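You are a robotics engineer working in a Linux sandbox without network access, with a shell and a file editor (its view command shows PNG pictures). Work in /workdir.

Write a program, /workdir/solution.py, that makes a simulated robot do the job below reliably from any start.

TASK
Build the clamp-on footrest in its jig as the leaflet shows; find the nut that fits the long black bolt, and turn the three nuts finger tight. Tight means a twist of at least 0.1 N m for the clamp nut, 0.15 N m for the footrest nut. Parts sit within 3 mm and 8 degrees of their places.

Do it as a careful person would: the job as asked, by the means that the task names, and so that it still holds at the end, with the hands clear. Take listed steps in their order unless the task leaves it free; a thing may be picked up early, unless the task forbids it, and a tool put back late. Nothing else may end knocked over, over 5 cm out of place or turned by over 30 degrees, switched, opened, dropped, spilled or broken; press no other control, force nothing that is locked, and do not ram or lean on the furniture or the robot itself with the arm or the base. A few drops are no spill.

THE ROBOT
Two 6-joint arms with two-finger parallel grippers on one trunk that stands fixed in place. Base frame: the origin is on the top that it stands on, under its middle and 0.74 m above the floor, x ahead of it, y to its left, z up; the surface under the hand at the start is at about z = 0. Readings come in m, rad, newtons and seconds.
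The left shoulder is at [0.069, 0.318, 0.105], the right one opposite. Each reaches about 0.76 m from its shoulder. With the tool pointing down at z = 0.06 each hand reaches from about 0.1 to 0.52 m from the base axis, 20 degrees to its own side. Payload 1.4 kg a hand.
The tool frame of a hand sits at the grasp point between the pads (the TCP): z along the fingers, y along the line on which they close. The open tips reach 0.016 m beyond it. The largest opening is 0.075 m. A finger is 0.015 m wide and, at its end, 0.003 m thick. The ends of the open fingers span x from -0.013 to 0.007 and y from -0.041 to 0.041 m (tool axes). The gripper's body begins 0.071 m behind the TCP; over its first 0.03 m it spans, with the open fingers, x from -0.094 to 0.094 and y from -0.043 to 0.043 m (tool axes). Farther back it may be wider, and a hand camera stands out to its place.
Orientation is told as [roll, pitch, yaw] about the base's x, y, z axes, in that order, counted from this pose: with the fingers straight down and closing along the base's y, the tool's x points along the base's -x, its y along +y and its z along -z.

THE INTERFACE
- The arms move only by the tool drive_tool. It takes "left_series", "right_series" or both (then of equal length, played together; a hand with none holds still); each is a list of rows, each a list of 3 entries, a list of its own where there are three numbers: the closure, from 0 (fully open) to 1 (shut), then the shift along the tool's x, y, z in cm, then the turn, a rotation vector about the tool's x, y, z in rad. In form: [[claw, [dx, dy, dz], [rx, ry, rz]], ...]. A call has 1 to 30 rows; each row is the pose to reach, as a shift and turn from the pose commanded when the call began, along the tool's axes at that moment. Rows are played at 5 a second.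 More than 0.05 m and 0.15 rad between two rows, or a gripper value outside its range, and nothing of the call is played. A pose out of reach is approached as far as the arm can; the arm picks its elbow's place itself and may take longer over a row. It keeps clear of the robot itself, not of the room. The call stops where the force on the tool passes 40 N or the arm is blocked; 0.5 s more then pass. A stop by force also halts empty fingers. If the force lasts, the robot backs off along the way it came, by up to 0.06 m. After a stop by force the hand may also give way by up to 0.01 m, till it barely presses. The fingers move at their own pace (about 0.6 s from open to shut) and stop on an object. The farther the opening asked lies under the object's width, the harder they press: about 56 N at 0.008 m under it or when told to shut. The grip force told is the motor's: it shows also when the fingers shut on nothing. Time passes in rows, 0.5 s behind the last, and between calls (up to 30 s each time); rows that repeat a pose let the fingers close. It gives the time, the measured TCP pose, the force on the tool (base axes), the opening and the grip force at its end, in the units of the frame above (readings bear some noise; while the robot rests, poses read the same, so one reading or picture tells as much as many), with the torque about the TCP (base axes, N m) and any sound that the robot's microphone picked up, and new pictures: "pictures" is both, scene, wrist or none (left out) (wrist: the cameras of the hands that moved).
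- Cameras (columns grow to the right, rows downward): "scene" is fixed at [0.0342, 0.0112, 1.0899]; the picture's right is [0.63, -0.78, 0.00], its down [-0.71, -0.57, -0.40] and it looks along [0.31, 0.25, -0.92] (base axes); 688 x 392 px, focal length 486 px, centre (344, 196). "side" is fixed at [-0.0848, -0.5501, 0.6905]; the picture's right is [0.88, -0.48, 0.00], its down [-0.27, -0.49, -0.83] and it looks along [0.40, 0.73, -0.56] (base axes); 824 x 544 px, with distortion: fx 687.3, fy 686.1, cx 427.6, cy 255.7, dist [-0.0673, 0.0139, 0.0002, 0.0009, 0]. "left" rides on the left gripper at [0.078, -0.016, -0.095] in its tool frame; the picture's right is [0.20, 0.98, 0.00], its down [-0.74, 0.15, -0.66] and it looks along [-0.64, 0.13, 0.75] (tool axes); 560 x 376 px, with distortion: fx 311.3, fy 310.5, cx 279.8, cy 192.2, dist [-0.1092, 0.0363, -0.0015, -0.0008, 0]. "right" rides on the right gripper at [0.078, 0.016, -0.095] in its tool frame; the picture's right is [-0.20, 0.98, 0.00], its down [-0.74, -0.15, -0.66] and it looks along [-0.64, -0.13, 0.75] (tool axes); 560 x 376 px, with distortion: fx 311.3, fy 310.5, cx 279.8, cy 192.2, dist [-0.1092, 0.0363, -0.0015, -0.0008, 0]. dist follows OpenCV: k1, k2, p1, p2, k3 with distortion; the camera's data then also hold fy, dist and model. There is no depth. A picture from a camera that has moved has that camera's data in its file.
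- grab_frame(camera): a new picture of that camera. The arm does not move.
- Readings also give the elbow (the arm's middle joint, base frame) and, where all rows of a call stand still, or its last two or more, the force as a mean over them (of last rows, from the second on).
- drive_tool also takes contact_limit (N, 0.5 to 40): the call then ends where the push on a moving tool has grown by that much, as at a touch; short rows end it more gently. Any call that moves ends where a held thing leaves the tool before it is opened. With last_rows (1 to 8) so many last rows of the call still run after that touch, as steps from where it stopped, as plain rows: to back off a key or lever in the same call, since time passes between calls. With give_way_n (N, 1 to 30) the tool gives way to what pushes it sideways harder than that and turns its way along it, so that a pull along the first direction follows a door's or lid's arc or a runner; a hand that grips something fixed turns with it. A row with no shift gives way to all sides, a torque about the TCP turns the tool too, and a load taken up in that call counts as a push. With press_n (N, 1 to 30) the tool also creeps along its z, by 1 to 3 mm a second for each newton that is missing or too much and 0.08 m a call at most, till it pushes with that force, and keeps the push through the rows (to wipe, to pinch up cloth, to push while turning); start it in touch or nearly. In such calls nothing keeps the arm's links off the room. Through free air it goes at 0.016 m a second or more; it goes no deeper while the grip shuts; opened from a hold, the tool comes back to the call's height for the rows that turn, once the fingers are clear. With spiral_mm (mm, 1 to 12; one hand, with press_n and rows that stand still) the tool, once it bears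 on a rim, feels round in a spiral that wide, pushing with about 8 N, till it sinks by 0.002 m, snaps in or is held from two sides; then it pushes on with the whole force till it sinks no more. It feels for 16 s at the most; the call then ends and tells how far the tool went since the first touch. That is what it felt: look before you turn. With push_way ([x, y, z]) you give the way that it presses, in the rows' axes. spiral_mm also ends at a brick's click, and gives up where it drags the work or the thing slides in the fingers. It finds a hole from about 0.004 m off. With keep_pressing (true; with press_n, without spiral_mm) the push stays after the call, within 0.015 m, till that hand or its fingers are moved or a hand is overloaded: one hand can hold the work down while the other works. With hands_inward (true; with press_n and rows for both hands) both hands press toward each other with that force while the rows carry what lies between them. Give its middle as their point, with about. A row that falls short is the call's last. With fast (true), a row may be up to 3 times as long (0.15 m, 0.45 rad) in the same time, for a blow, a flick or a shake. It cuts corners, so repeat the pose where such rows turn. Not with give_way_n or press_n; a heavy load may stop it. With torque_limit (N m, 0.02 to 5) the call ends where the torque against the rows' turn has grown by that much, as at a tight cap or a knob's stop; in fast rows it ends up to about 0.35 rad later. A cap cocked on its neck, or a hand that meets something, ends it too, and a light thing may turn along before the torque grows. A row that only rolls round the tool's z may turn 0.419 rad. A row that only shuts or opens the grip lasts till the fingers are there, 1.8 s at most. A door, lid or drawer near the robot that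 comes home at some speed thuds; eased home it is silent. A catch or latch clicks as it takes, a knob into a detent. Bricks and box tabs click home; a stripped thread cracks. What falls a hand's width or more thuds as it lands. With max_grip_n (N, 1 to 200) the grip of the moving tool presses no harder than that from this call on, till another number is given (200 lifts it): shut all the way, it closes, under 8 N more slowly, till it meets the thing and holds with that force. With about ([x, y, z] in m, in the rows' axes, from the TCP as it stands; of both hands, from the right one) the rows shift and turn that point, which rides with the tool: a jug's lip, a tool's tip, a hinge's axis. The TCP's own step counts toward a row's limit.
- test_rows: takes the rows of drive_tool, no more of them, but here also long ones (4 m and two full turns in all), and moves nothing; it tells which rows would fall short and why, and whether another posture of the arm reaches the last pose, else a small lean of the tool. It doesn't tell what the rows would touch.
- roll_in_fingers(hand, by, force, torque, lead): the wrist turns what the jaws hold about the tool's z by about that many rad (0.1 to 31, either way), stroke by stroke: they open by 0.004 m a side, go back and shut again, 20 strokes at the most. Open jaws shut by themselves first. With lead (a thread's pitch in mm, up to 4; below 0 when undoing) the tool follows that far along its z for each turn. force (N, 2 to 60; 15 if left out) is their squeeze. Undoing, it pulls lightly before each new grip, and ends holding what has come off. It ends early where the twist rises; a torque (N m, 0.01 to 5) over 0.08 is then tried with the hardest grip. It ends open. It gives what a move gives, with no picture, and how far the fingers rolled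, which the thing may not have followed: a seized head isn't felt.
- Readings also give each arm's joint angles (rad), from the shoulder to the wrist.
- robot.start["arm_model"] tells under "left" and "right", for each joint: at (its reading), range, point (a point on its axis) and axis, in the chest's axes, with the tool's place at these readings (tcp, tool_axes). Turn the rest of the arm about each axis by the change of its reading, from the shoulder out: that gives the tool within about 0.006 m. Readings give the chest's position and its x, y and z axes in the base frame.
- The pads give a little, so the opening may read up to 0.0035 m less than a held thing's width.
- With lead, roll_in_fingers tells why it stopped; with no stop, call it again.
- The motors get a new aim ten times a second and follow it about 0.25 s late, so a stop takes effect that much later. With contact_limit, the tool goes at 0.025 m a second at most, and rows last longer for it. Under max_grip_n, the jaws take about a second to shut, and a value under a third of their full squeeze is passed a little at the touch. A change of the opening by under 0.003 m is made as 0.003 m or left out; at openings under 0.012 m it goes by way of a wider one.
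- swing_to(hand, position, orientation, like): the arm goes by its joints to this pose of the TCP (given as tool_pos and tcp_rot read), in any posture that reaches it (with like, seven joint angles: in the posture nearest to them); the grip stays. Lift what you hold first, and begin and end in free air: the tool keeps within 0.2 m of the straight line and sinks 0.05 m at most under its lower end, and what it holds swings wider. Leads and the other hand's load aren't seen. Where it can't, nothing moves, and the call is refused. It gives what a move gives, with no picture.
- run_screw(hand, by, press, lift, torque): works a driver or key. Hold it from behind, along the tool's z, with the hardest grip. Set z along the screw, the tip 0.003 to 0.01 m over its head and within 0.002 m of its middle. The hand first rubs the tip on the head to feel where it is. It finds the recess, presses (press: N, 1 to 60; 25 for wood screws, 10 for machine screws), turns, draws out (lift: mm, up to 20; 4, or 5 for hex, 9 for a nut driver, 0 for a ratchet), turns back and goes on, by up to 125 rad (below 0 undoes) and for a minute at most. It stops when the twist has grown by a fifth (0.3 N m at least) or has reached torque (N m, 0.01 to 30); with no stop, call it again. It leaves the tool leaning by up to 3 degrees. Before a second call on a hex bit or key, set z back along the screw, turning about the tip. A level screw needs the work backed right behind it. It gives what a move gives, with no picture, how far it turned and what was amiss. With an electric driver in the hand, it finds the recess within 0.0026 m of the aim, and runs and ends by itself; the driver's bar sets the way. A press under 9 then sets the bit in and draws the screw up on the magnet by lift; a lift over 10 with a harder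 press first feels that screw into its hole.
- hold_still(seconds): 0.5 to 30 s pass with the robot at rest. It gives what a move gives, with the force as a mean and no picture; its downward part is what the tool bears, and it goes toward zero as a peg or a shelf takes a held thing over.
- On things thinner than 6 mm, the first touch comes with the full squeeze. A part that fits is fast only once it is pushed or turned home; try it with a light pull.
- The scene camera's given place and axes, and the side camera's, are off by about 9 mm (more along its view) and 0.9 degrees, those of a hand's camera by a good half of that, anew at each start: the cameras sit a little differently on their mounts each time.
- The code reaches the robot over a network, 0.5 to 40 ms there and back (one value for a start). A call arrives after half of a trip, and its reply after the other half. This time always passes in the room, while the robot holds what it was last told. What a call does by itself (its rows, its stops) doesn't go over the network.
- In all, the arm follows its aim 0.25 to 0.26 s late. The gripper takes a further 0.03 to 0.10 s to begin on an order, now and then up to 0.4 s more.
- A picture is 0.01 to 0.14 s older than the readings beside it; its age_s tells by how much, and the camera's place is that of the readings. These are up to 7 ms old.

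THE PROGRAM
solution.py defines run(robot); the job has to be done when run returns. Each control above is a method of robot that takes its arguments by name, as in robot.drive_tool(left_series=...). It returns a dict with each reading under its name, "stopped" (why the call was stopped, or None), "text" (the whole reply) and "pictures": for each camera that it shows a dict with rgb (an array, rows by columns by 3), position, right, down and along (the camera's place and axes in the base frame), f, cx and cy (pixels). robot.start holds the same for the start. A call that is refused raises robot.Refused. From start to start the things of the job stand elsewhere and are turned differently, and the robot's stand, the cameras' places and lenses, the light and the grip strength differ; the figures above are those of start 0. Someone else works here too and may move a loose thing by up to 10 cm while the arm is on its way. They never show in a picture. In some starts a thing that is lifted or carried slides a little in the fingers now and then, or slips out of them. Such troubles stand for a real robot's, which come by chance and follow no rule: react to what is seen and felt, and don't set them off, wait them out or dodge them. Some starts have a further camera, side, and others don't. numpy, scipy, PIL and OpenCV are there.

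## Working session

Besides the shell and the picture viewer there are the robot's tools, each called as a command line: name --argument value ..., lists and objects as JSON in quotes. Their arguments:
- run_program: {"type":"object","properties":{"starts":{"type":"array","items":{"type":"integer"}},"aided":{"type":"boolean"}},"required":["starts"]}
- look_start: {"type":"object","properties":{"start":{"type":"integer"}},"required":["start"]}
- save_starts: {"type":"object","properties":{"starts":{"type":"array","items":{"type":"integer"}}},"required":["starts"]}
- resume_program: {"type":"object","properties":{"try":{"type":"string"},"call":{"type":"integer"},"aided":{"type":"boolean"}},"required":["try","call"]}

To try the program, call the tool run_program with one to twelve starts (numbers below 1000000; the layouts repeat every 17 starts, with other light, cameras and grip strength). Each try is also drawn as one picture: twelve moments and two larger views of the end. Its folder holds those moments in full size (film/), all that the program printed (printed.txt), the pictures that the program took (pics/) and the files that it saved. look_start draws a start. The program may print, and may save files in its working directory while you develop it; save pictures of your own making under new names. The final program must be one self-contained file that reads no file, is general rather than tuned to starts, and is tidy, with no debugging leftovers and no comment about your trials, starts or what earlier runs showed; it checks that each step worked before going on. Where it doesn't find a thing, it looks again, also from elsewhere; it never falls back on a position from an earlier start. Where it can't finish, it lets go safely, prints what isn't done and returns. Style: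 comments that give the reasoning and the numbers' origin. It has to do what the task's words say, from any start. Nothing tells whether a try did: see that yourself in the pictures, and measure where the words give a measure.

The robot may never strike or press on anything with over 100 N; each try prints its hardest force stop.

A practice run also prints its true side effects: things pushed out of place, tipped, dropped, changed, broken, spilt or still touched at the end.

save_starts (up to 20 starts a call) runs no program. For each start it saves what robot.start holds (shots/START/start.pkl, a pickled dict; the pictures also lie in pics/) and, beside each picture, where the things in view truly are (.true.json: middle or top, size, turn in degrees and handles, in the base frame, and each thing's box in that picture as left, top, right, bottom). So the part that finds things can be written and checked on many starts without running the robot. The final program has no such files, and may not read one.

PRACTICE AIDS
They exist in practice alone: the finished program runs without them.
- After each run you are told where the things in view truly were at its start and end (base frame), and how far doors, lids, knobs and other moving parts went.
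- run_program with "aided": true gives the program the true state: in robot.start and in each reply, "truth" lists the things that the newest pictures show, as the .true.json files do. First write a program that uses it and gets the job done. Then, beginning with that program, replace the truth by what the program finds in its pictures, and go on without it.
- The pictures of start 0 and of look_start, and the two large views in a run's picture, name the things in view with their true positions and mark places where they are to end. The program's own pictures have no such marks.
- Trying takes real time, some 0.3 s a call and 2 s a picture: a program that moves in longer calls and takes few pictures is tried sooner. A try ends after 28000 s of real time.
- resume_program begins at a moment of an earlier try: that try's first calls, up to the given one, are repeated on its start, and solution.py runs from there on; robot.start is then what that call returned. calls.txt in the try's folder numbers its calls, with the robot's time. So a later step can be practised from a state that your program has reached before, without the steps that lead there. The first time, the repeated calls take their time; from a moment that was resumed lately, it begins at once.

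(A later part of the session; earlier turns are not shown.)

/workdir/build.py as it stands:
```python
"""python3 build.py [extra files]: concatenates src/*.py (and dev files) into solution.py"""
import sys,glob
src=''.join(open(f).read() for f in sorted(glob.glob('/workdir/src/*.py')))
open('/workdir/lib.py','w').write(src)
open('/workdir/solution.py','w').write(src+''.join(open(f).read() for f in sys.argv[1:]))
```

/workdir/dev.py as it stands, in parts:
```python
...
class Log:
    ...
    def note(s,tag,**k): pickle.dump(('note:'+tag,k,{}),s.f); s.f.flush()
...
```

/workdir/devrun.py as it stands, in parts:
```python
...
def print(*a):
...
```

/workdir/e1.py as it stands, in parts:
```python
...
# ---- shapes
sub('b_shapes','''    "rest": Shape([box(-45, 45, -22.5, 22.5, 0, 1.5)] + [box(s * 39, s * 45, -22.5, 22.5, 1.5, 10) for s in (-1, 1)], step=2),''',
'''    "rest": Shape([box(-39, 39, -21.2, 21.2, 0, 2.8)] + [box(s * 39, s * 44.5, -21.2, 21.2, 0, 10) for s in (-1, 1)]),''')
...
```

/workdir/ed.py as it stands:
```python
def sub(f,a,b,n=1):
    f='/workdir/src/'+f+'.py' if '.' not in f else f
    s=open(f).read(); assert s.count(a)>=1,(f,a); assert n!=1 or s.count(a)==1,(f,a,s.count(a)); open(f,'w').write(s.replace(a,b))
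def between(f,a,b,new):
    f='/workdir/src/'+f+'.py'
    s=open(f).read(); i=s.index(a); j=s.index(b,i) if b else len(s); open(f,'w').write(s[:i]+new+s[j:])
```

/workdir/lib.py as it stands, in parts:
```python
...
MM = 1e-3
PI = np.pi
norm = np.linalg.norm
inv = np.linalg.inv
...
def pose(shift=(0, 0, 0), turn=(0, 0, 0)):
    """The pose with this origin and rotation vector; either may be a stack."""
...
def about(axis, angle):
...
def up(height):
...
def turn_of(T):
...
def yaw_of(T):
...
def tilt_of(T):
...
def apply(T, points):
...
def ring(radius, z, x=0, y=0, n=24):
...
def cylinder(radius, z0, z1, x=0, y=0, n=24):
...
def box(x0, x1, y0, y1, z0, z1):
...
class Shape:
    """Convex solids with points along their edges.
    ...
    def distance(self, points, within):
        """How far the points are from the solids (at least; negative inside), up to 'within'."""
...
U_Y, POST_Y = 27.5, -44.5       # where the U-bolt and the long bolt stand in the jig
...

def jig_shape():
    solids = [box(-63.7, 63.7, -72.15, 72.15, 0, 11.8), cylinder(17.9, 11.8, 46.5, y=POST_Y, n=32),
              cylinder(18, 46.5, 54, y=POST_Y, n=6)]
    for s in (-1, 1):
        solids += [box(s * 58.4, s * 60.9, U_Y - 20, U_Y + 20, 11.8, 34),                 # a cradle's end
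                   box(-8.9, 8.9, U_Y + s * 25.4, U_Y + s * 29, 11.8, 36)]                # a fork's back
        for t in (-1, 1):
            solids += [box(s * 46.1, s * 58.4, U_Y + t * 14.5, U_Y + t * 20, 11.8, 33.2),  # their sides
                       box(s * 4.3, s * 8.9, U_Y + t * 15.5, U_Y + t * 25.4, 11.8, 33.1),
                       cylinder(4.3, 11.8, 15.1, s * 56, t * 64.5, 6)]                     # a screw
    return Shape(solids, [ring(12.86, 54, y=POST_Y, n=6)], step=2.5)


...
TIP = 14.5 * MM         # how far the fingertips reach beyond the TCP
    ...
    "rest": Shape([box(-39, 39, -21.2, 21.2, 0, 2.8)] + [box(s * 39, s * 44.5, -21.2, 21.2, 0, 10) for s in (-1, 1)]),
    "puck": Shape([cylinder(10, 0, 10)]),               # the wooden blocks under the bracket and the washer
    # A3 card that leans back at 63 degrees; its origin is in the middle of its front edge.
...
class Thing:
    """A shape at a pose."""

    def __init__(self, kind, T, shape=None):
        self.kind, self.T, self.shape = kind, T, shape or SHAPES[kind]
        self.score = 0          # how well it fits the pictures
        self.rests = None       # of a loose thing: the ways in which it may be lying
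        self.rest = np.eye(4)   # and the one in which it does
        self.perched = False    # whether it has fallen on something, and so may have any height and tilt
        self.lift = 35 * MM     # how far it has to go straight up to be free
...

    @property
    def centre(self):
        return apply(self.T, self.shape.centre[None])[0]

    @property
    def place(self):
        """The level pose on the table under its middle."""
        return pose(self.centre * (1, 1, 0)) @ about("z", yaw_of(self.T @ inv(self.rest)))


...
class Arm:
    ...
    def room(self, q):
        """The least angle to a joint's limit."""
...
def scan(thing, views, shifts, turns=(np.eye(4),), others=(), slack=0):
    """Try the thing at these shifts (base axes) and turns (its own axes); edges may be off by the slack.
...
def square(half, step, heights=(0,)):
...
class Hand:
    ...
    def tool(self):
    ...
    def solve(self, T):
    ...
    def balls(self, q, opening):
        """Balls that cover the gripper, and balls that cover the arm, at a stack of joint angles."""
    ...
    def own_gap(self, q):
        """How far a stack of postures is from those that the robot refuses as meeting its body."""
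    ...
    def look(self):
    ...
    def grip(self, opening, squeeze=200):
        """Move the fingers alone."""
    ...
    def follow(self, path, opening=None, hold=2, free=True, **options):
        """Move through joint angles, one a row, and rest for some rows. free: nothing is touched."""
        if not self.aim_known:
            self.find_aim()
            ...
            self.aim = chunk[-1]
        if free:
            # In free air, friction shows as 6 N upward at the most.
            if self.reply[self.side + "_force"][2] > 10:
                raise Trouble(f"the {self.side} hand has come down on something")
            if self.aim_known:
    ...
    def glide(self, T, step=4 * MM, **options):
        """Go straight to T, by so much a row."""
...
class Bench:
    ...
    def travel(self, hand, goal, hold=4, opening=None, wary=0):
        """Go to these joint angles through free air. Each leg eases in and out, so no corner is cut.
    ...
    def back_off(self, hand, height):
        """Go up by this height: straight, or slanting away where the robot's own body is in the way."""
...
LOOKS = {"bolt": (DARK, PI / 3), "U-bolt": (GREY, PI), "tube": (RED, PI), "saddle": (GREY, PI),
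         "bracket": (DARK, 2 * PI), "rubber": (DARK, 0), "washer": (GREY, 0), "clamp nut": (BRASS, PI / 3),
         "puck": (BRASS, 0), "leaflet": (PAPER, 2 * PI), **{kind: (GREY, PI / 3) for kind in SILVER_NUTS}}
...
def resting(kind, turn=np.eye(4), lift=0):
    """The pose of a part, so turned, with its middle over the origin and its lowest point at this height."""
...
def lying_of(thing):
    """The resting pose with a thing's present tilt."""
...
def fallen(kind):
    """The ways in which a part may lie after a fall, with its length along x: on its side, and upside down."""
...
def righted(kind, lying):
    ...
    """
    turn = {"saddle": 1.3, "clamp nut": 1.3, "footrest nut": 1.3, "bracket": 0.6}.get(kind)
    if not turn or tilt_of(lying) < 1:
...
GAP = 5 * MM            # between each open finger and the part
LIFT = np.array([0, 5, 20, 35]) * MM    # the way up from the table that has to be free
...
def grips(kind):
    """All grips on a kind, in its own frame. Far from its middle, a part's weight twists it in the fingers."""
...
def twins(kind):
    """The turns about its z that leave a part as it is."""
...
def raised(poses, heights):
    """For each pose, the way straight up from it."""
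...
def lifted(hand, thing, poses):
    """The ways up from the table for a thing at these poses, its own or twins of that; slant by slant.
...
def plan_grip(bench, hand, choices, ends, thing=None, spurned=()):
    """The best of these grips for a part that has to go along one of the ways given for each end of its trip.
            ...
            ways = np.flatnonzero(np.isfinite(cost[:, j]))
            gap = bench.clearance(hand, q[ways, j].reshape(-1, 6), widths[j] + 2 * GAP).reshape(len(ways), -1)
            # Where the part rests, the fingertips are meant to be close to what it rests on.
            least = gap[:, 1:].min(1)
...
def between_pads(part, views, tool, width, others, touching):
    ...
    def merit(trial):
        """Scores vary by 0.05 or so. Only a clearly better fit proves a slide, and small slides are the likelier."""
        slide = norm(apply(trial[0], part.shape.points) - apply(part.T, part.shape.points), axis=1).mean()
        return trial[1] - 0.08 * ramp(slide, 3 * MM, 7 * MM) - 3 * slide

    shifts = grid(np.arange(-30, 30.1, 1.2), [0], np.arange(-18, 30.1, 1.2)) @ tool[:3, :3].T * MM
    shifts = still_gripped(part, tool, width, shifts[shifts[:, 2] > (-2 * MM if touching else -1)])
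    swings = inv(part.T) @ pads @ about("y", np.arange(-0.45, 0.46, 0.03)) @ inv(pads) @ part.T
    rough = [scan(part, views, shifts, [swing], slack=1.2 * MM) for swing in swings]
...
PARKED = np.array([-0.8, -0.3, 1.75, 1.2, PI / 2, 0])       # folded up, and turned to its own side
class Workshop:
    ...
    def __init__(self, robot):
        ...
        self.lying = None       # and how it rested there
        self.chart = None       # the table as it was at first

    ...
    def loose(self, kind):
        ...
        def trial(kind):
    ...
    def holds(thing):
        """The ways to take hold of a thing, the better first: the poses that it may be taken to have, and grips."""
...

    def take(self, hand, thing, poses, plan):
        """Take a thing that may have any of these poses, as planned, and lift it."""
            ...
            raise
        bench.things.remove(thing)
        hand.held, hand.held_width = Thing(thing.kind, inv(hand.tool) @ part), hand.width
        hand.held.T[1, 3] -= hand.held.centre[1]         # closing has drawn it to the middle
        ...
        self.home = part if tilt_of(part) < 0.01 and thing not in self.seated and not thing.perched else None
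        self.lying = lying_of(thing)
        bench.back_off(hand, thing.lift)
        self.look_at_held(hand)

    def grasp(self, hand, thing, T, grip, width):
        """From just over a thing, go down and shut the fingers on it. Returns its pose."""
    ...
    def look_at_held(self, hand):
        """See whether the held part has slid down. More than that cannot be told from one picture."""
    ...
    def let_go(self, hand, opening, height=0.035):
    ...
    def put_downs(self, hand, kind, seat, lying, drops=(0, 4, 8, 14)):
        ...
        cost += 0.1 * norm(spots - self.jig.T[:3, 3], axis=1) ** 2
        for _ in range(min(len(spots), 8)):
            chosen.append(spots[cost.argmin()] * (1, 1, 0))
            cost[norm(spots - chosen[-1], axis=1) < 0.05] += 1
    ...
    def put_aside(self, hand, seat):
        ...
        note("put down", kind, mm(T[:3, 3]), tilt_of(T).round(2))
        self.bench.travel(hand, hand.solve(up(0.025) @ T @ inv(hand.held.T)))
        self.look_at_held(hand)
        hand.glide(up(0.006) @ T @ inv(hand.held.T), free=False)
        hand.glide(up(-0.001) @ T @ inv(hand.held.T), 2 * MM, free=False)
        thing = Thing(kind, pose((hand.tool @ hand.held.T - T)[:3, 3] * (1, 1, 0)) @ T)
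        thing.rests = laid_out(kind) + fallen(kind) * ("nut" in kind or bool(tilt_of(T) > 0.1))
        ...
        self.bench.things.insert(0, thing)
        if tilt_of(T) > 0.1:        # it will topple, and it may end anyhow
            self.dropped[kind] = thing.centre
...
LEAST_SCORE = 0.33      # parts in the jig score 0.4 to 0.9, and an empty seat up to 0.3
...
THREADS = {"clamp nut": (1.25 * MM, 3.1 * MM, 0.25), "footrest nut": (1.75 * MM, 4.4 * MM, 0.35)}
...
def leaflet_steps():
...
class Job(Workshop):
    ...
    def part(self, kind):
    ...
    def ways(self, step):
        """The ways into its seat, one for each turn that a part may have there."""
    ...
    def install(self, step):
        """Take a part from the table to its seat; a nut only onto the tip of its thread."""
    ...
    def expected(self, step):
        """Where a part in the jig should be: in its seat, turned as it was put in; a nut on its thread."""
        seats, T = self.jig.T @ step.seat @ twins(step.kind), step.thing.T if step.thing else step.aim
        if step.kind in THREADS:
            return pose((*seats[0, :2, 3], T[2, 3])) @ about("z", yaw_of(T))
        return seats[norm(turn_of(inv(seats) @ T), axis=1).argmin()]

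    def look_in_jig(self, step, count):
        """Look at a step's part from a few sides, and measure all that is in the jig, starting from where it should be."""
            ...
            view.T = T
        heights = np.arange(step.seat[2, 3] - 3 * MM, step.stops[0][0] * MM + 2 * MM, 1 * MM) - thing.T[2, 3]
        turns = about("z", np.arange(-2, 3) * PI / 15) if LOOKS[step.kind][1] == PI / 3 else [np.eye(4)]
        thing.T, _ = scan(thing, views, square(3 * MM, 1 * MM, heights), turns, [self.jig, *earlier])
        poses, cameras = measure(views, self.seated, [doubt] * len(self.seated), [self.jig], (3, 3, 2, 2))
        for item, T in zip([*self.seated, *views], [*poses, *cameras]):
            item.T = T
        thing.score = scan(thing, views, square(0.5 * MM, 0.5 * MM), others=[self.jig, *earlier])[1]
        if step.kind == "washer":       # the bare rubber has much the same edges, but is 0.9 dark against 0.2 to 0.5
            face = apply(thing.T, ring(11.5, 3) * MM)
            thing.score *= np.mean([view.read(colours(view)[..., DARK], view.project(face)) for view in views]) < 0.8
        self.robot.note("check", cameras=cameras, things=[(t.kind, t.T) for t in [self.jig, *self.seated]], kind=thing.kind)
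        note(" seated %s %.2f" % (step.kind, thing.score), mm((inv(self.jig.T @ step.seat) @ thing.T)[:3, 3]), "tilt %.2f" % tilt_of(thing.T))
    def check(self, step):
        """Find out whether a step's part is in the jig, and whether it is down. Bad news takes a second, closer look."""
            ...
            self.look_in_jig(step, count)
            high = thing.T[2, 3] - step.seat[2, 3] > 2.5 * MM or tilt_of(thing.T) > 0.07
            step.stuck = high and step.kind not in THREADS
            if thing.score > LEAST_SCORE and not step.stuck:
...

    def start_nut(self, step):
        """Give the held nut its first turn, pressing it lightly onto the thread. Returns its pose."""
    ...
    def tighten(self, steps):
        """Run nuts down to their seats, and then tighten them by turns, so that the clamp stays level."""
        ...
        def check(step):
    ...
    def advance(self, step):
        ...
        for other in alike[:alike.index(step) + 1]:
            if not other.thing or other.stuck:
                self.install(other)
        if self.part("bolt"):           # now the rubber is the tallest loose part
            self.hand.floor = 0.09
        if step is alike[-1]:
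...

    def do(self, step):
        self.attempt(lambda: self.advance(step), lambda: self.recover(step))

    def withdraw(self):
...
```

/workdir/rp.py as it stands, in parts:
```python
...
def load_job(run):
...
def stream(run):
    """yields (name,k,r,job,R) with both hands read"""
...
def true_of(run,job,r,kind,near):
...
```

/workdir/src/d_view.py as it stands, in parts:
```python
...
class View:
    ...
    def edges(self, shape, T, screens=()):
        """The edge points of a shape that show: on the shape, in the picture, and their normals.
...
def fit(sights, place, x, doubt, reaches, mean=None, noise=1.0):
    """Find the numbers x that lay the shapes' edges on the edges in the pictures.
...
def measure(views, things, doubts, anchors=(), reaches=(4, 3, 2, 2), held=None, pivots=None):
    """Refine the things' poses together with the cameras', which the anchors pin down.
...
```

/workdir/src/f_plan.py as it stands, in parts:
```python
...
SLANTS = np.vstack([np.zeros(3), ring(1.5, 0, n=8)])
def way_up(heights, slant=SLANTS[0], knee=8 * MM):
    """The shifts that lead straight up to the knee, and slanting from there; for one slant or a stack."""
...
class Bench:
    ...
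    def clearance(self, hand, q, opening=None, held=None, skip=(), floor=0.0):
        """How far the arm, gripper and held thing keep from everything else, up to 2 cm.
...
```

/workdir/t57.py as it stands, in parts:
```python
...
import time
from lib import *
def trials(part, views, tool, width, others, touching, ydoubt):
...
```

```bash
cd /workdir; for r in runs/0{15,17,18,19,2,30}*; do f=$r/notes.txt; [ -f $f ] || f=$r/printed.txt; grep -ah "stopped in row" $f | cut -c30-150 | head -2 | sed "s#^#${r:5} #"; done; grep -a -h "come down on something" -B3 runs/030_start122/notes.txt runs/026_start53/notes.txt runs/026_start65/notes.txt| cut -c1-140
```

```text
015_start22 05  T 1.04 z61.0 w12.1/12.1 m0.07  T 1.04 z60.8 w12.2/12.1 m0.12the left arm stopped: stopped in row 6 (left hand): the t
015_start22  in row 20 (left hand): the torque grew by the amount asked; the commanded pose is now the measured one
017_start25 07  T 3.14 z69.5 w12.0/12.0 m0.05  T 3.14 z68.8 w12.0/12.0 m0.08  T 3.14 z68.2 w12.0/12.0 m0.06  T 3.14 z67.6 w12.0/12.0 
017_start25 17the left arm stopped: stopped in row 16 (left hand): the torque grew by the amount asked; the commanded pose is now the
017_start28  stopped in row 7 (left hand): the held thing left the tool; the commanded pose is now the measured one
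018_start31  stopped in row 9 (left hand): the held thing left the tool; the commanded pose is now the measured one
018_start33  stopped in row 2 (left hand): the force on the tool passed its limit at 40 N (the readings are from after the stop); the
022_start41 15the left arm stopped: stopped in row 5 (left hand): the torque grew by the amount asked; the commanded pose is now the 
022_start41  in row 20 (left hand): the torque grew by the amount asked; the commanded pose is now the measured one
022_start42  in row 19 (left hand): the torque grew by the amount asked; the commanded pose is now the measured one
022_start42  in row 19 (left hand): the torque grew by the amount asked; the commanded pose is now the measured one
022_start44 11the left arm stopped: stopped in row 6 (left hand): the torque grew by the amount asked; the commanded pose is now the 
022_start44  in row 8 (left hand): the torque grew by the amount asked; the commanded pose is now the measured one
022_start45 02the left arm stopped: stopped in row 30 (left hand): the torque grew by the amount asked; the commanded pose is now the
022_start45  in row 12 (left hand): the torque grew by the amount asked; the commanded pose is now the measured one
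023_start50 : stopped in row 12 (left hand): the held thing left the tool; the commanded pose is now the measured one
023_start51 07the left arm stopped: stopped in row 10 (left hand): the torque grew by the amount asked; the commanded pose is now the
023_start51  in row 26 (left hand): the torque grew by the amount asked; the commanded pose is now the measured one
025_start50 : stopped in row 12 (left hand): the held thing left the tool; the commanded pose is now the measured one
026_start52  in row 17 (left hand): the torque grew by the amount asked; the commanded pose is now the measured one
026_start52  in row 12 (left hand): the torque grew by the amount asked; the commanded pose is now the measured one
026_start53 06the left arm stopped: stopped in row 17 (left hand): the torque grew by the amount asked; the commanded pose is now the
026_start53  in row 17 (left hand): the torque grew by the amount asked; the commanded pose is now the measured one
026_start54 20the left arm stopped: stopped in row 4 (left hand): the torque grew by the amount asked; the commanded pose is now the 
026_start54  in row 13 (left hand): the torque grew by the amount asked; the commanded pose is now the measured one
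026_start55  in row 11 (left hand): the torque grew by the amount asked; the commanded pose is now the measured one
026_start55  in row 8 (left hand): the torque grew by the amount asked; the commanded pose is now the measured one
026_start64 04the left arm stopped: stopped in row 20 (left hand): the torque grew by the amount asked; the commanded pose is now the
026_start64  in row 11 (left hand): the torque grew by the amount asked; the commanded pose is now the measured one
026_start67 23the left arm stopped: stopped in row 4 (left hand): the torque grew by the amount asked; the commanded pose is now the 
026_start67  in row 15 (left hand): the torque grew by the amount asked; the commanded pose is now the measured one
026_start68 15the left arm stopped: stopped in row 6 (left hand): the torque grew by the amount asked; the commanded pose is now the 
026_start68  in row 21 (left hand): the torque grew by the amount asked; the commanded pose is now the measured one
026_start73 : stopped in row 1 (left hand): the force on the tool passed its limit at 40 N (the readings are from after the stop); th
026_start73 : stopped in row 1 (left hand): the force on the tool passed its limit at 40 N (the readings are from after the stop); th
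026_start74 12the left arm stopped: stopped in row 19 (left hand): the torque grew by the amount asked; the commanded pose is now the
026_start74  in row 19 (left hand): the torque grew by the amount asked; the commanded pose is now the measured one
026_start80 08the left arm stopped: stopped in row 8 (left hand): the torque grew by the amount asked; the commanded pose is now the 
026_start80  in row 20 (left hand): the torque grew by the amount asked; the commanded pose is now the measured one
030_start126 : stopped in row 11 (left hand): the held thing left the tool; the commanded pose is now the measured one
inspect saddle 3 [0.82] saddle [140.0,387.0,0.0] 0.0
saddle plan 0.69 pitch 0.6 [15.2,0.0,18.3] slant 1
 over 0.97 [-1.0,0.0,0.0]
Trouble: the left hand has come down on something
inspect saddle 3 [0.82] saddle [144.5,390.8,0.0] 0.0
saddle plan 1.87 pitch 0.7 [14.4,0.0,20.9] slant 0
 over 0.94 [-0.5,-0.5,0.0]
Trouble: the left hand has come down on something
--
inspect clamp nut 3 [0.46 0.34] clamp nut [273.4,209.2,0.0] 0.0
clamp nut plan 0.52 pitch -0.6 [-4.7,0.0,20.9]
 over 0.51 [0.5,-3.0,0.0]
Trouble: the left hand has come down on something
--
  caught [1.2,-0.1,9.6] 1 [1.6, 0.5, 10.4]
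  caught [1.3,-0.4,9.5] 2 [0.3, 0.8, 10.5]
 sight 0.64 S [0.1,-0.0,-0.2] [11.5,-3.2,-5.1] arm [1.8,1.0,-0.9] [0.6,-0.4,-0.1]
Trouble: the left hand has come down on something
--
  caught [0.3,-2.6,9.8] 1 [0.6, 3.1, 7.0]
  caught [0.5,-3.5,9.9] 2 [-0.8, 2.1, 6.0]
 sight 0.60 S [-0.1,0.0,0.2] [-4.6,8.6,-3.5] arm [0.9,-0.6,-0.3] [-0.5,0.4,-0.1]
Trouble: the left hand has come down on something
--
  caught [1.2,-5.4,10.8] 1 [0.8, 1.3, 6.1]
  caught [1.8,-5.0,10.8] 2 [0.3, 0.7, 6.8]
 sight 0.55 S [0.1,0.1,0.2] [-3.0,3.0,-2.2] arm [0.8,0.3,-0.3] [-0.3,1.5,-1.3]
Trouble: the left hand has come down on something
```

```bash
cd /workdir; cp -r src old/src_035; cat > e.py <<'E'
from ed import *
sub('i_grip','''        """Scores vary by 0.05 or so. Only a clearly better fit proves a slide, and small slides are the likelier."""
        slide = norm(apply(trial[0], part.shape.points) - apply(part.T, part.shape.points), axis=1).mean()
''','''        """Scores vary by 0.05 or so. Only a clearly better fit proves a slide, and small slides are the likelier.

        A swing counts as well by its angle: it hardly moves a nut, whose weight is too small to cause one.
        """
        slide = norm(apply(trial[0], part.shape.points) - apply(part.T, part.shape.points), axis=1).mean()
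        slide += 25 * MM * norm(turn_of(inv(part.T) @ trial[0]))
''')
between('b_shapes','def jig_shape():','    return Shape(solids, [ring(12.86','''def forks(y, z):
    """The backs and the sides of the two forks that keep the U-bolt upright, on a base so high."""
    return ([box(-8.9, 8.9, y + t * 25.4, y + t * 29, z, z + 24.2) for t in (-1, 1)]
            + [box(s * 4.3, s * 8.9, y + t * 15.5, y + t * 25.4, z, z + 21.3) for s in (-1, 1) for t in (-1, 1)])


def jig_shape():
    solids = [box(-63.7, 63.7, -72.15, 72.15, 0, 11.8), cylinder(17.9, 11.8, 46.5, y=POST_Y, n=32),
              cylinder(18, 46.5, 54, y=POST_Y, n=6), *forks(U_Y, 11.8)]
    for s in (-1, 1):
        solids.append(box(s * 58.4, s * 60.9, U_Y - 20, U_Y + 20, 11.8, 34))              # a cradle's end
        for t in (-1, 1):
            solids += [box(s * 46.1, s * 58.4, U_Y + t * 14.5, U_Y + t * 20, 11.8, 33.2),  # its sides
                       cylinder(4.3, 11.8, 15.1, s * 56, t * 64.5, 6)]                     # a screw
''')
sub('b_shapes','''    "puck": Shape''','''    "stand": Shape([box(-12, 12, -32, 32, 0, 3), *forks(0, 3)]),      # in which the U-bolt is laid out
    "puck": Shape''')
sub('j_work','''        self.lying = lying_of(thing)
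        bench.back_off(hand, thing.lift)
''','''        self.lying = lying_of(thing)
        bench.back_off(hand, thing.lift)
        if thing.kind == "U-bolt" and self.home is not None:
            bench.fixed.append(Thing("stand", up(-part[2, 3]) @ part @ about("z", PI / 2)))
''')
E
python3 e.py; sed -n '/^def forks/,/^def u_bolt/p' src/b_shapes.py; python3 build.py; cat > t59.py <<'E'
from rp import *
from lib import *
for run in ('runs/030_start122','runs/026_start53','runs/035_start144'):
    import re
    u=[float(x) for x in re.search(r'U-bolt \[(.*?)\]',[l for l in open(run+'/notes.txt') if l.startswith('inspect U')][0])[1].split(',')]
    S=None; c=0
    for n,k,r,job,R in stream(run):
        if n=='note:over' and k['part'][0]=='U-bolt' and S is None: S=Thing('stand',up(-k['part'][1][2,3])@k['part'][1]@about('z',PI/2))
        if S and n=='drive_tool' and r['left_force'][2]>10 and norm((job.hand.tool-job.jig.T)[:2,3])>.1 and c<3:
            h=job.hand; g,rad,arm,th=h.balls(h.q[None],h.width); c+=1
            d=S.shape.distance(apply(inv(S.T),g[0]),.1)-rad; j=(g[0,:,2]-rad)[-115:].argmin()-115
            print(run,mm(h.tool[:3,3]),r['left_force'],'stand gap',mm(d.min()),'lowest body',mm(g[0,j]),mm(rad[j]))
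E
sed -i 's/^from lib import \*/from lib import *\nmm=lib.mm/' t59.py; python3 t59.py
cat > t60.py <<'E'
from rp import *
from lib import *
for run in ('runs/030_start122','runs/030_start127','runs/035_start144','runs/035_start137'):
    job,R=load_job(run); job.hand.allowed=lambda p: True
    b=job.loose('bolt')[0]; b.T=job.jig.T@job.steps[0].seat
    step=[s for s in job.steps if s.kind=='U-bolt'][0]; ways=job.ways(step); job.bench.things=[job.jig,b]; job.helper.q=PARKED
    base=job.hand.arm.base; print(run,'jig at',np.round(job.jig.T[:2,3]-base,2),round(yaw_of(job.jig.T),2))
    for r,a in ((.22,-1.2),(.28,-1.1),(.25,.9)):
        row=''
        for yaw in np.arange(0,2*PI,PI/6):
            T=pose((*(base+r*np.array([np.cos(a),np.sin(a)])),0))@about('z',a+yaw)@fallen('U-bolt')[0]
            th=Thing('U-bolt',T); th.rest=fallen('U-bolt')[0]; job.bench.things.append(th)
            here,ch=next(job.holds(th)); p=plan_grip(job.bench,job.hand,ch,[lifted(job.hand,th,here),ways],th); job.bench.things.remove(th)
            row+=' %.1f'%p[0] if p else '  - '
        print(r,a,row)
E
timeout 500 python3 t60.py
```

```text
def forks(y, z):
    """The backs and the sides of the two forks that keep the U-bolt upright, on a base so high."""
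    return ([box(-8.9, 8.9, y + t * 25.4, y + t * 29, z, z + 24.2) for t in (-1, 1)]
            + [box(s * 4.3, s * 8.9, y + t * 15.5, y + t * 25.4, z, z + 21.3) for s in (-1, 1) for t in (-1, 1)])


def jig_shape():
    solids = [box(-63.7, 63.7, -72.15, 72.15, 0, 11.8), cylinder(17.9, 11.8, 46.5, y=POST_Y, n=32),
              cylinder(18, 46.5, 54, y=POST_Y, n=6), *forks(U_Y, 11.8)]
    for s in (-1, 1):
        solids.append(box(s * 58.4, s * 60.9, U_Y - 20, U_Y + 20, 11.8, 34))              # a cradle's end
        for t in (-1, 1):
            solids += [box(s * 46.1, s * 58.4, U_Y + t * 14.5, U_Y + t * 20, 11.8, 33.2),  # its sides
                       cylinder(4.3, 11.8, 15.1, s * 56, t * 64.5, 6)]                     # a screw
    return Shape(solids, [ring(12.86, 54, y=POST_Y, n=6)], step=2.5)


def u_bolt_shape():
runs/030_start122 [152.8,377.4,28.0] [0.7, -4.0, 11.4] stand gap -0.3 lowest body [132.8,368.1,25.5] 0.4
runs/030_start122 [152.8,377.4,28.0] [0.1, -4.6, 11.1] stand gap -0.3 lowest body [132.8,368.2,25.6] 0.4
runs/030_start122 [155.1,383.7,41.0] [0.9, -2.4, 14.9] stand gap 1.3 lowest body [226.2,280.5,32.4] 5.0
runs/026_start53 [271.9,211.2,27.2] [-2.1, 4.0, 11.2] stand gap 10.2 lowest body [256.0,208.8,18.0] 0.4
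runs/026_start53 [271.9,211.2,27.2] [-2.6, 4.4, 10.8] stand gap 10.2 lowest body [256.1,208.8,18.0] 0.4
runs/035_start144 [108.1,69.8,60.4] [-1.5, 6.5, 12.9] stand gap 66.0 lowest body [43.9,164.8,9.7] 5.0
runs/035_start144 [109.0,70.0,62.2] [-2.5, 6.4, 13.7] stand gap 66.0 lowest body [44.9,164.1,9.1] 5.0
runs/035_start144 [87.8,90.6,18.7] [-3.2, 6.3, 12.4] stand gap 66.0 lowest body [66.0,66.8,9.5] 0.4
runs/030_start122 jig at [ 0.29 -0.07] -0.01
0.22 -1.2  1.4 1.0 0.6 0.5 0.5  -   -  2.0 0.7  -   -  1.0
0.28 -1.1   -  2.2 0.7 0.5 0.5  -   -   -   -   -  0.8  - 
0.25 0.9  1.8 1.3 0.6 0.5 0.5  -   -   -  0.5 0.5 0.6 1.3
runs/030_start127 jig at [ 0.29 -0.17] 0.01
0.22 -1.2   -  1.6 0.6 0.4 0.4 1.6  -   -  0.6  -   -  1.4
0.28 -1.1   -   -  1.4  -   -   -   -   -   -   -  0.8  - 
0.25 0.9   -   -  0.6 0.4 0.4  -   -   -  0.4 0.4 0.8  - 
runs/035_start144 jig at [ 0.29 -0.17] 0.0
0.22 -1.2   -  1.6 0.6 0.4 0.4 1.6  -   -  0.6  -   -  1.4
0.28 -1.1   -   -  1.4  -   -   -   -   -   -   -  0.8  - 
0.25 0.9   -   -  0.6 0.4 0.4  -   -   -  0.4 0.4 0.8  - 
runs/035_start137 jig at [0.29 0.13] -0.01
0.22 -1.2  1.2 0.8 0.4 0.4 0.4 3.1  -  4.5 0.4  -   -  0.8
0.28 -1.1   -   -  0.5 0.4 0.4  -   -   -   -   -  0.5  - 
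0.25 0.9   -  1.6 0.5 0.4 0.4  -   -   -   -   -   -   - 
```

```bash
cd /workdir; cat > e.py <<'E'
from ed import *
sub('h_find','''    turn = {"saddle": 1.3,''','''    if kind == "U-bolt" and tilt_of(lying) > 1:     # it cannot stand on the bare table, and goes to its seat from lying flat
        return [resting(kind, about("y", PI / 2) @ about("z", np.copysign(PI / 2, lying[2, 1])))]
    turn = {"saddle": 1.3,''')
sub('e_hand','''        if free:
            # In free air, friction shows as 6 N upward at the most.
            if self.reply[self.side + "_force"][2] > 10:
                raise''','''        if free:
            if self.borne:
                raise''')
sub('e_hand','''    @property
    def column(self):''','''    @property
    def borne(self):
        """Whether it rests on something: in free air, friction shows as 6 N upward at the most."""
        return self.reply[self.side + "_force"][2] > 10

    @property
    def column(self):''')
sub('j_work','''        self.bench.travel(hand, hand.solve(up(0.025) @ T @ inv(hand.held.T)))
        self.look_at_held(hand)
        hand.glide(up(0.006) @ T @ inv(hand.held.T), free=False)
        hand.glide(up(-0.001) @ T @ inv(hand.held.T), 2 * MM, free=False)
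''','''        self.home, self.used = None, [*self.used, T[:3, 3]]
        self.bench.travel(hand, hand.solve(up(0.025) @ T @ inv(hand.held.T)))
        self.look_at_held(hand)
        for height in (15, 6, -1):      # by pieces, as the gripper or the part may meet something sooner
            hand.glide(up(height * MM) @ T @ inv(hand.held.T), (4 if height > 0 else 2) * MM, free=False)
            if hand.borne:
                note(" borne", height, hand.reply[hand.side + "_force"])
                hand.follow(hand.q, free=False)
                break
''')
sub('j_work','''        if tilt_of(T) > 0.1:        # it will topple, and it may end anyhow''','''        if tilt_of(T) > 0.1 or height > 0:      # it will topple or fall, and it may end anyhow''')
sub('j_work','''        for _ in range(min(len(spots), 8)):
''','''        cost += 0.5 * sum(norm(spots - spot, axis=1) < 0.04 for spot in self.used)
        for _ in range(min(len(spots), 8)):
''')
sub('j_work','''        self.chart = None       # the table as it was at first''','''        self.used = []          # where it has been put down before, to no avail
        self.chart = None       # the table as it was at first''')
sub('k_job','''    def do(self, step):
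''','''    def do(self, step):
        self.used = []
''')
E
python3 e.py; grep -v "^ sight\|^  miss" runs/035_start140/notes.txt | cut -c1-150 | sed -n 17,75p
```

```text
 over 0.56 [-0.5,0.5,0.0]
 at [0.3,0.1,0.5] 47.0 [2.9, -1.2, 1.2]
 held 0.52 0.52 -0.5 -0.5
  in True [0.0,0.0,0.0] [-1.0,1.3,-0.8]
 down 0 [0.4,-0.0,0.3] [3.9,-2.1,1.8] [-0.6, -0.4, 1.6]
 seated U-bolt 0.57 [-0.2,0.6,0.9] tilt 0.00
checkpoint 2 call 217
inspect tube 3 [0.85] tube [131.4,130.9,14.0] 0.0  
tube plan 0.09 pitch -0.1 [19.5,0.0,9.0] slant 0
 over 0.84 [1.0,-0.5,0.0]
 at [0.3,0.4,-0.5] 8.0 [0.0, 2.1, -0.8]
 held 0.79 0.76 1.0 -0.5
DROP tube 1.0 [351.7,155.2,117.5] jig [1.4,24.7]
Trouble: test drop
TROUBLE dropped at [370.9,155.0,126.1]
 seated tube 0.57 [0.0,0.3,0.3] tilt 0.02
checkpoint 3 call 250
inspect saddle 3 [0.73] saddle [434.2,279.7,-0.0] 0.0  
saddle plan 0.05 pitch -0.3 [-3.4,0.0,21.6] slant 0
 over 0.83 [-1.0,1.5,0.0]
 at [-0.5,-0.1,-0.6] 5.9 [-5.4, 0.9, -0.7]
 held 0.89 0.89 -0.5 -0.5
  in True [0.0,0.0,0.0] [0.8,0.3,1.3]
  caught [-1.8,0.9,5.3] 0 [-0.2, -0.7, 6.6]
  caught [-1.8,0.7,5.1] 1 [-1.1, -0.3, 6.1]
  caught [-1.7,0.5,5.1] 2 [-0.1, 0.3, 5.9]
 down 0 [-1.2,-1.9,5.3] [-1.0,2.1,2.1] [-2.1, 0.2, 6.0]
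  caught [-1.2,0.3,5.7] 0 [0.8, 0.2, 6.8]
  caught [-1.0,0.6,5.7] 1 [-1.1, 0.1, 7.8]
  caught [-1.2,0.6,5.5] 2 [-0.1, 0.2, 7.3]
 down 0 [-0.7,-0.9,5.4] [-3.5,1.5,6.1] [1.3, -1.1, 8.5]
 seated saddle 0.53 [0.7,2.5,1.8] tilt 0.02
checkpoint 4 call 323
inspect bracket 3 [0.78] bracket [231.3,157.0,8.9] 0.12  
 block [(np.float64(0.48), '[-122.7,-3.5]')]
bracket plan 0.21 pitch -0.5 [5.8,0.0,12.6] slant 0
 over 0.84 [1.5,-1.0,0.0]
 at [1.2,-0.5,-0.3] 4.7 [2.3, -0.9, 2.7]
 held 0.77 0.53 1.0 -0.5
  in True [0.0,0.0,0.0] [-1.3,0.3,1.5]
  caught [-0.1,0.6,5.9] 0 [2.4, 1.1, 7.4]
  caught [0.2,0.6,6.0] 1 [-0.8, 0.1, 6.4]
  in False [0.0,0.0,0.0] [-1.5,0.3,-6.4]
  caught [-0.4,-0.0,6.0] 0 [0.8, 0.7, 7.4]
  caught [-0.1,0.1,5.9] 1 [-0.3, 0.3, 7.0]
  in False [0.0,0.0,0.0] [0.5,0.1,-6.7]
  caught [1.8,-0.9,5.7] 0 [1.3, -0.3, 7.9]
  caught [1.6,-1.5,5.7] 1 [-0.4, 0.2, 8.7]
  in False [1.7,0.0,0.0] [-1.5,1.2,-6.3]
  caught [0.6,0.1,5.9] 0 [1.2, 0.6, 6.9]
  caught [0.7,-0.1,5.8] 1 [-0.2, 0.3, 7.4]
  in False [-1.5,0.7,0.0] [-1.5,0.4,-6.6]
  caught [-0.7,0.4,5.2] 0 [1.3, 1.1, 9.2]
  caught [-0.3,0.4,5.0] 1 [0.8, 0.6, 9.5]
  in False [1.1,-1.3,0.0] [-1.0,0.5,-6.5]
  caught [0.4,-0.6,5.8] 0 [1.3, 0.2, 7.7]
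  caught [0.6,-0.4,5.7] 1 [-0.5, -0.2, 5.8]
  in False [-0.4,1.7,0.0] [-0.3,0.9,-6.7]
  caught [0.2,-0.1,5.5] 0 [1.1, 0.4, 8.2]
```

```bash
cd /workdir; cat > e.py <<'E'
from ed import *
sub('k_job','''        thing.T, _ = scan(thing, views, square(3 * MM, 1 * MM, heights), turns, [self.jig, *earlier])
''','''        shifts = square(3 * MM, 1 * MM, heights)
        if step.kind == "tube":         # one end of it may lie on a cradle's end
            shifts, turns = square(10.5 * MM, 1.5 * MM, heights[:16]), about("y", (-0.06, 0, 0.06))
        thing.T, _ = scan(thing, views, shifts, turns, [self.jig, *earlier])
''')
sub('k_job','''tilt_of(thing.T) > 0.07
''','''tilt_of(thing.T) > (0.04 if step.kind == "tube" else 0.07)
''')
E
python3 e.py; python3 build.py; cat > t61.py <<'E'
# replays look_in_jig on the logged views
from rp import *
from lib import *
mm=lib.mm
lib.note=lambda *a,**k: print(*a,end=' ')
def checks(run,kinds):
    V=[]
    for n,k,r,job,R in stream(run):
        if n=='grab_frame' and k['camera']=='left': V=V[-4:]+[job.hand.look()]
        if n=='note:check' and k['kind'] in kinds:
            views=V[-len(k['cameras']):]
            steps=leaflet_steps(); job.steps=steps; job.seated=[]
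            for a,T in k['things'][1:]:
                st=min((s for s in steps if s.kind==a),key=lambda s:norm((job.jig.T@s.seat-T)[:2,3])); st.thing=Thing(a,T); job.seated.append(st.thing)
                if a==k['kind']: step=st
            job.close_views=lambda *a: views
            yield job,step,views,R
if __name__=='__main__':
  for run in sys.argv[2:]:
    for job,step,views,R in checks(run,[sys.argv[1]]):
        print(run[5:],end=' '); job.look_in_jig(step,3); t,tt=true_of(run,job,R.last,step.kind,step.thing.centre); print('true',mm(apply(inv(job.jig.T),t[None])[0]),tt['tilt'])
E
timeout 570 python3 t61.py tube runs/035_start1{40,50,37} runs/030_* runs/029_start{81,82,90}
```

```text
035_start140  seated tube 0.64 [1.0,0.3,2.0] tilt 0.10 true [7.0,27.0,37.0] 12
035_start150  seated tube 0.82 [-0.5,-0.3,0.1] tilt 0.00 true [-0.0,27.0,34.0] 27
035_start137  seated tube 0.77 [-1.0,0.5,0.3] tilt 0.01 true [0.0,28.0,34.0] 0
030_start119  seated tube 0.79 [-0.7,0.5,0.4] tilt 0.01 true [-1.0,27.0,34.0] 1
030_start120  seated tube 0.81 [-0.9,0.2,-0.1] tilt 0.00 true [-1.0,27.0,34.0] 1
030_start121  seated tube 0.82 [0.3,0.1,-0.3] tilt 0.00 true [-0.0,27.0,34.0] 0
030_start122  seated tube 0.80 [0.3,0.3,-0.4] tilt 0.00 true [-0.0,27.0,34.0] 3
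030_start126  seated tube 0.80 [-0.5,-0.2,-0.8] tilt 0.01 true [-1.0,27.0,34.0] 150
030_start127  seated tube 0.81 [0.3,0.2,0.1] tilt 0.00 true [1.0,27.0,34.0] 0
030_start151  seated tube 0.78 [-1.1,-0.0,0.2] tilt 0.00 true [-1.0,27.0,34.0] 0
030_start168  seated tube 0.82 [-1.4,0.3,0.2] tilt 0.00 true [-1.0,27.0,34.0] 1
029_start81  seated tube 0.81 [0.8,0.1,0.1] tilt 0.00 true [1.0,27.0,34.0] 0
029_start82  seated tube 0.82 [0.5,0.4,-0.2] tilt 0.01 true [1.0,27.0,34.0] 0
029_start90  seated tube 0.82 [0.4,0.5,-0.3] tilt 0.00 true [1.0,27.0,34.0] 0
```

```bash
cd /workdir; sed -n '/^def scan/,/^def /p' src/d_view.py; cat > t62.py <<'E'
from t61 import *
lib.note=lambda *a,**k: None
for run in sys.argv[1:]:
    line=run[5:]
    for job,step,views,R in checks(run,['U-bolt','tube','saddle','bracket','clamp nut']):
        b=job.part('bolt')
        if not b: continue
        job.look_in_jig(step,3); t,tt=true_of(run,job,R.last,'bolt',b.centre)
        s=scan(b,views,square(1*MM,.5*MM),others=[job.jig]+[o for o in job.seated if o is not b])[1]
        n=sum(len(v.edges(b.shape,inv(v.T)@b.T)[0]) for v in views)
        line+=' %s%.2f%s'%(step.kind[0],s,'(%d)'%tt['tilt'] if tt['tilt']>3 else '')
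    print(line,flush=True)
E
timeout 570 python3 t62.py runs/035_start1{50,37} runs/030_start12[0126] > v/a.txt & timeout 570 python3 t62.py runs/030_start1{19,27,51,68} runs/029_start{81,82,90}; wait; cat v/a.txt
```

```text
def scan(thing, views, shifts, turns=(np.eye(4),), others=(), slack=0):
    """Try the thing at these shifts (base axes) and turns (its own axes); edges may be off by the slack.

    Returns the best pose and its score: 1 if the pictures have an edge along all of its edges, 0 by chance,
    and -1 if it is hidden.
    """
    best = thing.T, -1
    for turn in turns:
        T, total, count = thing.T @ turn, 0, 0
        for view in views:
            camera = inv(view.T)
            points, _, normals = view.edges(thing.shape, camera @ T,
                                            [(other.shape, camera @ other.T) for other in others if other is not thing])
            every = slice(None, None, len(points) // 120 + 1)
            points = apply(camera @ T, points[every])
            at = view.pixels(np.float32(points) + np.float32(shifts @ camera[:3, :3].T)[:, None])
            grain = (view.read(view.grains, at, np.digitize(view.focal[0] * slack / points[:, 2], (1.4, 2.8, 5.6)))
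                     if slack else view.read(view.grain, at))
            agree = (grain * (normals[every] @ (1, -1j)) ** 2).real
            total, count = total + (agree * view.shows(at)).sum(1), count + len(points)
        if count and total.max() / max(count, 40) > best[1]:
            best = pose(shifts[total.argmax()]) @ T, total.max() / max(count, 40)
    return best


def square(half, step, heights=(0,)):
030_start119 U0.65 t0.66 s0.70 b0.61 c0.71 c0.50 c0.62 c0.74 c0.56 c0.77
030_start127 U0.63 t0.71 s0.85 b0.73 c0.70 c0.82 c0.48 c0.90 c0.68 c0.72
030_start151 t0.72 s0.74 b0.74 c0.60(4) c0.67 c0.61 c0.71 c0.77 c0.84
030_start168 t0.70 s0.85 b0.75 c0.64 c0.81 c0.75 c0.63 c0.42 c0.87
029_start81 U0.58 t0.65 s0.65 b0.70 c0.57 c0.82 c0.54 c0.76 c0.61 c0.63
029_start82 U0.78 t0.75 s0.65 b0.75 c0.60 c0.81 c0.60 c0.85 c0.85 c0.84
029_start90 U0.65 t0.75 s0.65 b0.75 c0.62 c0.72 c0.81 c0.64 c0.37 c0.62 c0.78
035_start150 U0.74 t0.80 s0.68 b0.62 c0.79 c0.63 c0.76 c0.85 c0.23(14)
035_start137 U0.71 U0.70 U0.76 t0.74 s0.71 b0.73 b0.78 b0.76 c0.17(32) c0.01(30) c-0.04(38) c-0.00(35) c-0.04(31) c0.01(32)
030_start120 U0.69 t0.67 s0.68 b0.69 c0.50 c0.85 c0.59 c0.49 c0.61 c0.71
030_start121 U0.73 t0.71 s0.83 b0.66 c0.82 c0.76 c0.65 c0.75 c0.70 c0.77 c0.89
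030_start122 U0.70 t0.68 s0.78 b0.59 c0.76 c0.11(15) c0.22(14) c0.75 c0.59 c0.61 c0.87
030_start126 U0.67 t0.75 s0.66 b0.67 c0.60 c0.79 c0.53 c0.71 c0.80 c0.79
```

```bash
cd /workdir; sed -n '/^def square/,/^def /p' src/d_view.py; sed -n '/def back_off/,/    def [a-z_]*(/p' src/f_plan.py; cat > e.py <<'E'
from ed import *
sub('i_grip','''            gap = bench.clearance(hand, q[ways, j].reshape(-1, 6), widths[j] + 2 * GAP).reshape(len(ways), -1)
''','''            gap = bench.clearance(hand, q[ways, j].reshape(-1, 6), widths[j] + 2 * GAP, skip=[thing] * len(chosen))
            gap = gap.reshape(len(ways), -1)
''')
between('j_work','    def take(self, hand, thing, poses, plan):','        bench.things.remove(thing)\n        hand.held,','''    def take_hold(self, hand, thing, poses, plan):
        """Grip a thing that may have any of these poses, as planned. Returns its pose."""
        _, grip, width, (way, *_) = plan
        bench, opening, T, slant = self.bench, width + 2 * GAP, poses[way % len(poses)], SLANTS[way // len(poses)]
        top = apply(T, thing.shape.corners)[:, 2].max() - (T @ grip)[2, 3] + TIP
        over = hand.solve(way_up(np.linspace(0.02, LIFT[-1] if slant.any() else top + 0.018, 8), slant) @ T @ grip)
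        good = (hand.arm.room(over) > 0.03) & (bench.clearance(hand, over, opening) > 0.003) & (hand.own_gap(over) > 0.006)
        hand.grip(opening)
        try:
            bench.travel(hand, over[max(np.cumprod(good).sum() - 1, 0)])
            return self.grasp(hand, thing, T, grip, width)
        except Trouble:
            self.spurned.append(T @ grip)
            self.failed.append((thing.kind, thing.centre))
            self.let_go(hand, opening)
            raise

    def take(self, hand, thing, poses, plan):
        """Grip a thing and lift it."""
        bench, part = self.bench, self.take_hold(hand, thing, poses, plan)
''')
between('k_job','        heights = np.arange(step.seat[2, 3] - 3 * MM','        poses, cameras = measure(views, self.seated','''        heights = np.arange(step.seat[2, 3] - 3 * MM, step.stops[0][0] * MM + 2 * MM, 1 * MM) - thing.T[2, 3]
        shifts, others = square(3 * MM, 1 * MM, heights), [self.jig, *earlier]
        turns = about("z", np.arange(-2, 3) * PI / 15) if LOOKS[step.kind][1] == PI / 3 else [np.eye(4)]
        if step.kind == "tube":         # one end of it may lie on a cradle's end
            shifts, turns = square(10.5 * MM, 1.5 * MM, heights[:16]), about("y", (-0.06, 0, 0.06))
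        T, score = scan(thing, views, shifts, turns, others)
        if step.kind == "bolt" and score < 0.5:     # it may be cocked, with its head partly up on the socket's rim
            shifts, turns = square(3 * MM, 1.5 * MM, np.arange(0, 7, 2) * MM), pose(turn=square(0.7, 0.04))
            T = max((T, score + 0.1), scan(thing, views, shifts, turns, others), key=lambda fit: fit[1])[0]
        thing.T = T
''')
sub('k_job','''        thing.score = scan(thing, views, square(0.5 * MM, 0.5 * MM), others=[self.jig, *earlier])[1]
''','''        for other in self.seated:
            other.score = scan(other, views, square(0.5 * MM, 0.5 * MM), others=[self.jig, *self.seated])[1]
''')
sub('k_job','''    def start_nut(self, step):''','''    def mend_bolt(self):
        """See to the long bolt, if it showed badly at the last look in the jig.

        Till the clamp is tight, a nudge at it or at the bracket may cock it in its socket, or throw it out.
        """
        step = next(step for step in self.steps if step.kind == "bolt")
        clamped = any(other.done for other in self.steps if other.kind == "clamp nut")
        if clamped or not step.done or (step.thing and step.thing.score > LEAST_SCORE and not step.stuck):
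            return
        if self.part("bracket"):
            return self.right_bolt(step)
        self.check(step)
        if not step.thing or step.stuck:
            self.dropped["bolt"] = step.aim[:3, 3]
            self.install(step)

    def right_bolt(self, step):
        """Stand the long bolt upright under the bracket, which has tilted with it and keeps it from being lifted."""
        hand, bolt, (T, widths, costs) = self.hand, step.thing, grips("bolt")
        choices = (twins("bolt")[:, None] @ T).reshape(-1, 4, 4), np.tile(widths, 6), np.tile(costs, 6)
        for _ in range(3):
            self.look_in_jig(step, 5)
            if tilt_of(bolt.T) < 0.1:
                return
            upright = self.expected(step)
            plan = plan_grip(self.bench, hand, choices, [raised(T[None], LIFT) for T in (bolt.T, upright)], bolt, self.spurned)
            if not plan:
                break
            part = self.take_hold(hand, bolt, bolt.T[None], plan)
            hand.glide(upright @ inv(part) @ hand.tool, 2 * MM, free=False)
            note(" righted", mm(plan[1][:3, 3]), hand.reply["left_force"])
            bolt.T = upright
            self.let_go(hand, plan[2] + 2 * GAP)
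        print("The long bolt leans; tightening the clamp may yet right it.")

    def start_nut(self, step):''')
sub('k_job','''            if not other.thing or other.stuck:
                self.install(other)
''','''            if not other.thing or other.stuck:
                self.mend_bolt()
                self.install(other)
''')
sub('k_job','''            if step.kind in THREADS:
                self.tighten(alike)
''','''            if step.kind in THREADS:
                self.mend_bolt()
                self.tighten(alike)
''')
E
python3 e.py; python3 build.py; cat > t63.py <<'E'
from t61 import *
import time
for run in sys.argv[1:]:
    for job,step,views,R in checks(run,['clamp nut']):
        b=job.part('bolt'); t,tt=true_of(run,job,R.last,'bolt',b.centre)
        if tt['tilt']<4: continue
        t0=time.time(); job.look_in_jig(job.steps[0],3); print(mm(apply(inv(job.jig.T),b.centre[None])[0]),'true',mm(apply(inv(job.jig.T),t[None])[0]),'%.2f'%np.radians(tt['tilt']),'%.0fs'%(time.time()-t0),flush=True)
E
timeout 500 python3 t63.py runs/035_start150 runs/030_start122 runs/035_start137
```

```text
def square(half, step, heights=(0,)):
    steps = np.arange(-round(half / step), round(half / step) + 1) * step
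    return grid(steps, steps, heights)
    def back_off(self, hand, height):
        """Go up by this height: straight, or slanting away where the robot's own body is in the way."""
        knee = max(8 * MM - self.lowest(hand, hand.q[None])[0], 0)
        paths = hand.solve(way_up(np.linspace(0, height, int(height / 0.003) + 2)[1:], SLANTS, knee) @ hand.tool)
        if not hand.own_gap(paths[0]).min() < 0.015:
            return hand.rise(height)
        gaps = self.clearance(hand, paths.reshape(-1, 6), held=hand.held).reshape(len(paths), -1)
        hand.follow(paths[(gaps[:, 3:].min(1, initial=1) + gaps.mean(1)).argmax()], free=False)

    @staticmethod
    def viewpoints(hand, point, distances, spot=SPOTS[0], lowest=0.6):
 seated bolt 0.77 [0.6,1.3,1.7] tilt 0.22 [-1.4,-31.8,99.4] true [-1.0,-33.0,100.0] 0.24 12s
 seated bolt 0.76 [-1.3,-0.4,2.4] tilt 0.26 [0.7,-31.6,99.6] true [1.0,-32.0,100.0] 0.26 13s
 seated bolt 0.55 [-1.4,-0.9,2.1] tilt 0.26 [3.1,-32.8,99.4] true [3.0,-33.0,100.0] 0.24 19s
 seated bolt 0.45 [2.8,3.3,2.1] tilt 0.61 [-13.1,-66.7,91.6] true [-24.0,-45.0,96.0] 0.56 12s
 seated bolt 0.59 [2.8,0.2,4.8] tilt 0.53 [-23.5,-40.6,96.6] true [-23.0,-41.0,97.0] 0.52 12s
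 seated bolt 0.37 [3.4,0.8,6.3] tilt 0.53 [-22.8,-39.3,98.1] true [-30.0,-37.0,96.0] 0.66 13s
 seated bolt 0.39 [1.3,-2.6,4.0] tilt 0.57 [-26.5,-41.1,94.6] true [-26.0,-42.0,96.0] 0.61 19s
 seated bolt 0.59 [3.4,0.4,6.0] tilt 0.54 [-22.7,-36.7,97.5] true [-23.0,-38.0,97.0] 0.54 11s
 seated bolt 0.65 [3.3,-1.1,4.0] tilt 0.53 [-22.7,-39.8,95.7] true [-24.0,-38.0,97.0] 0.56 12s
```

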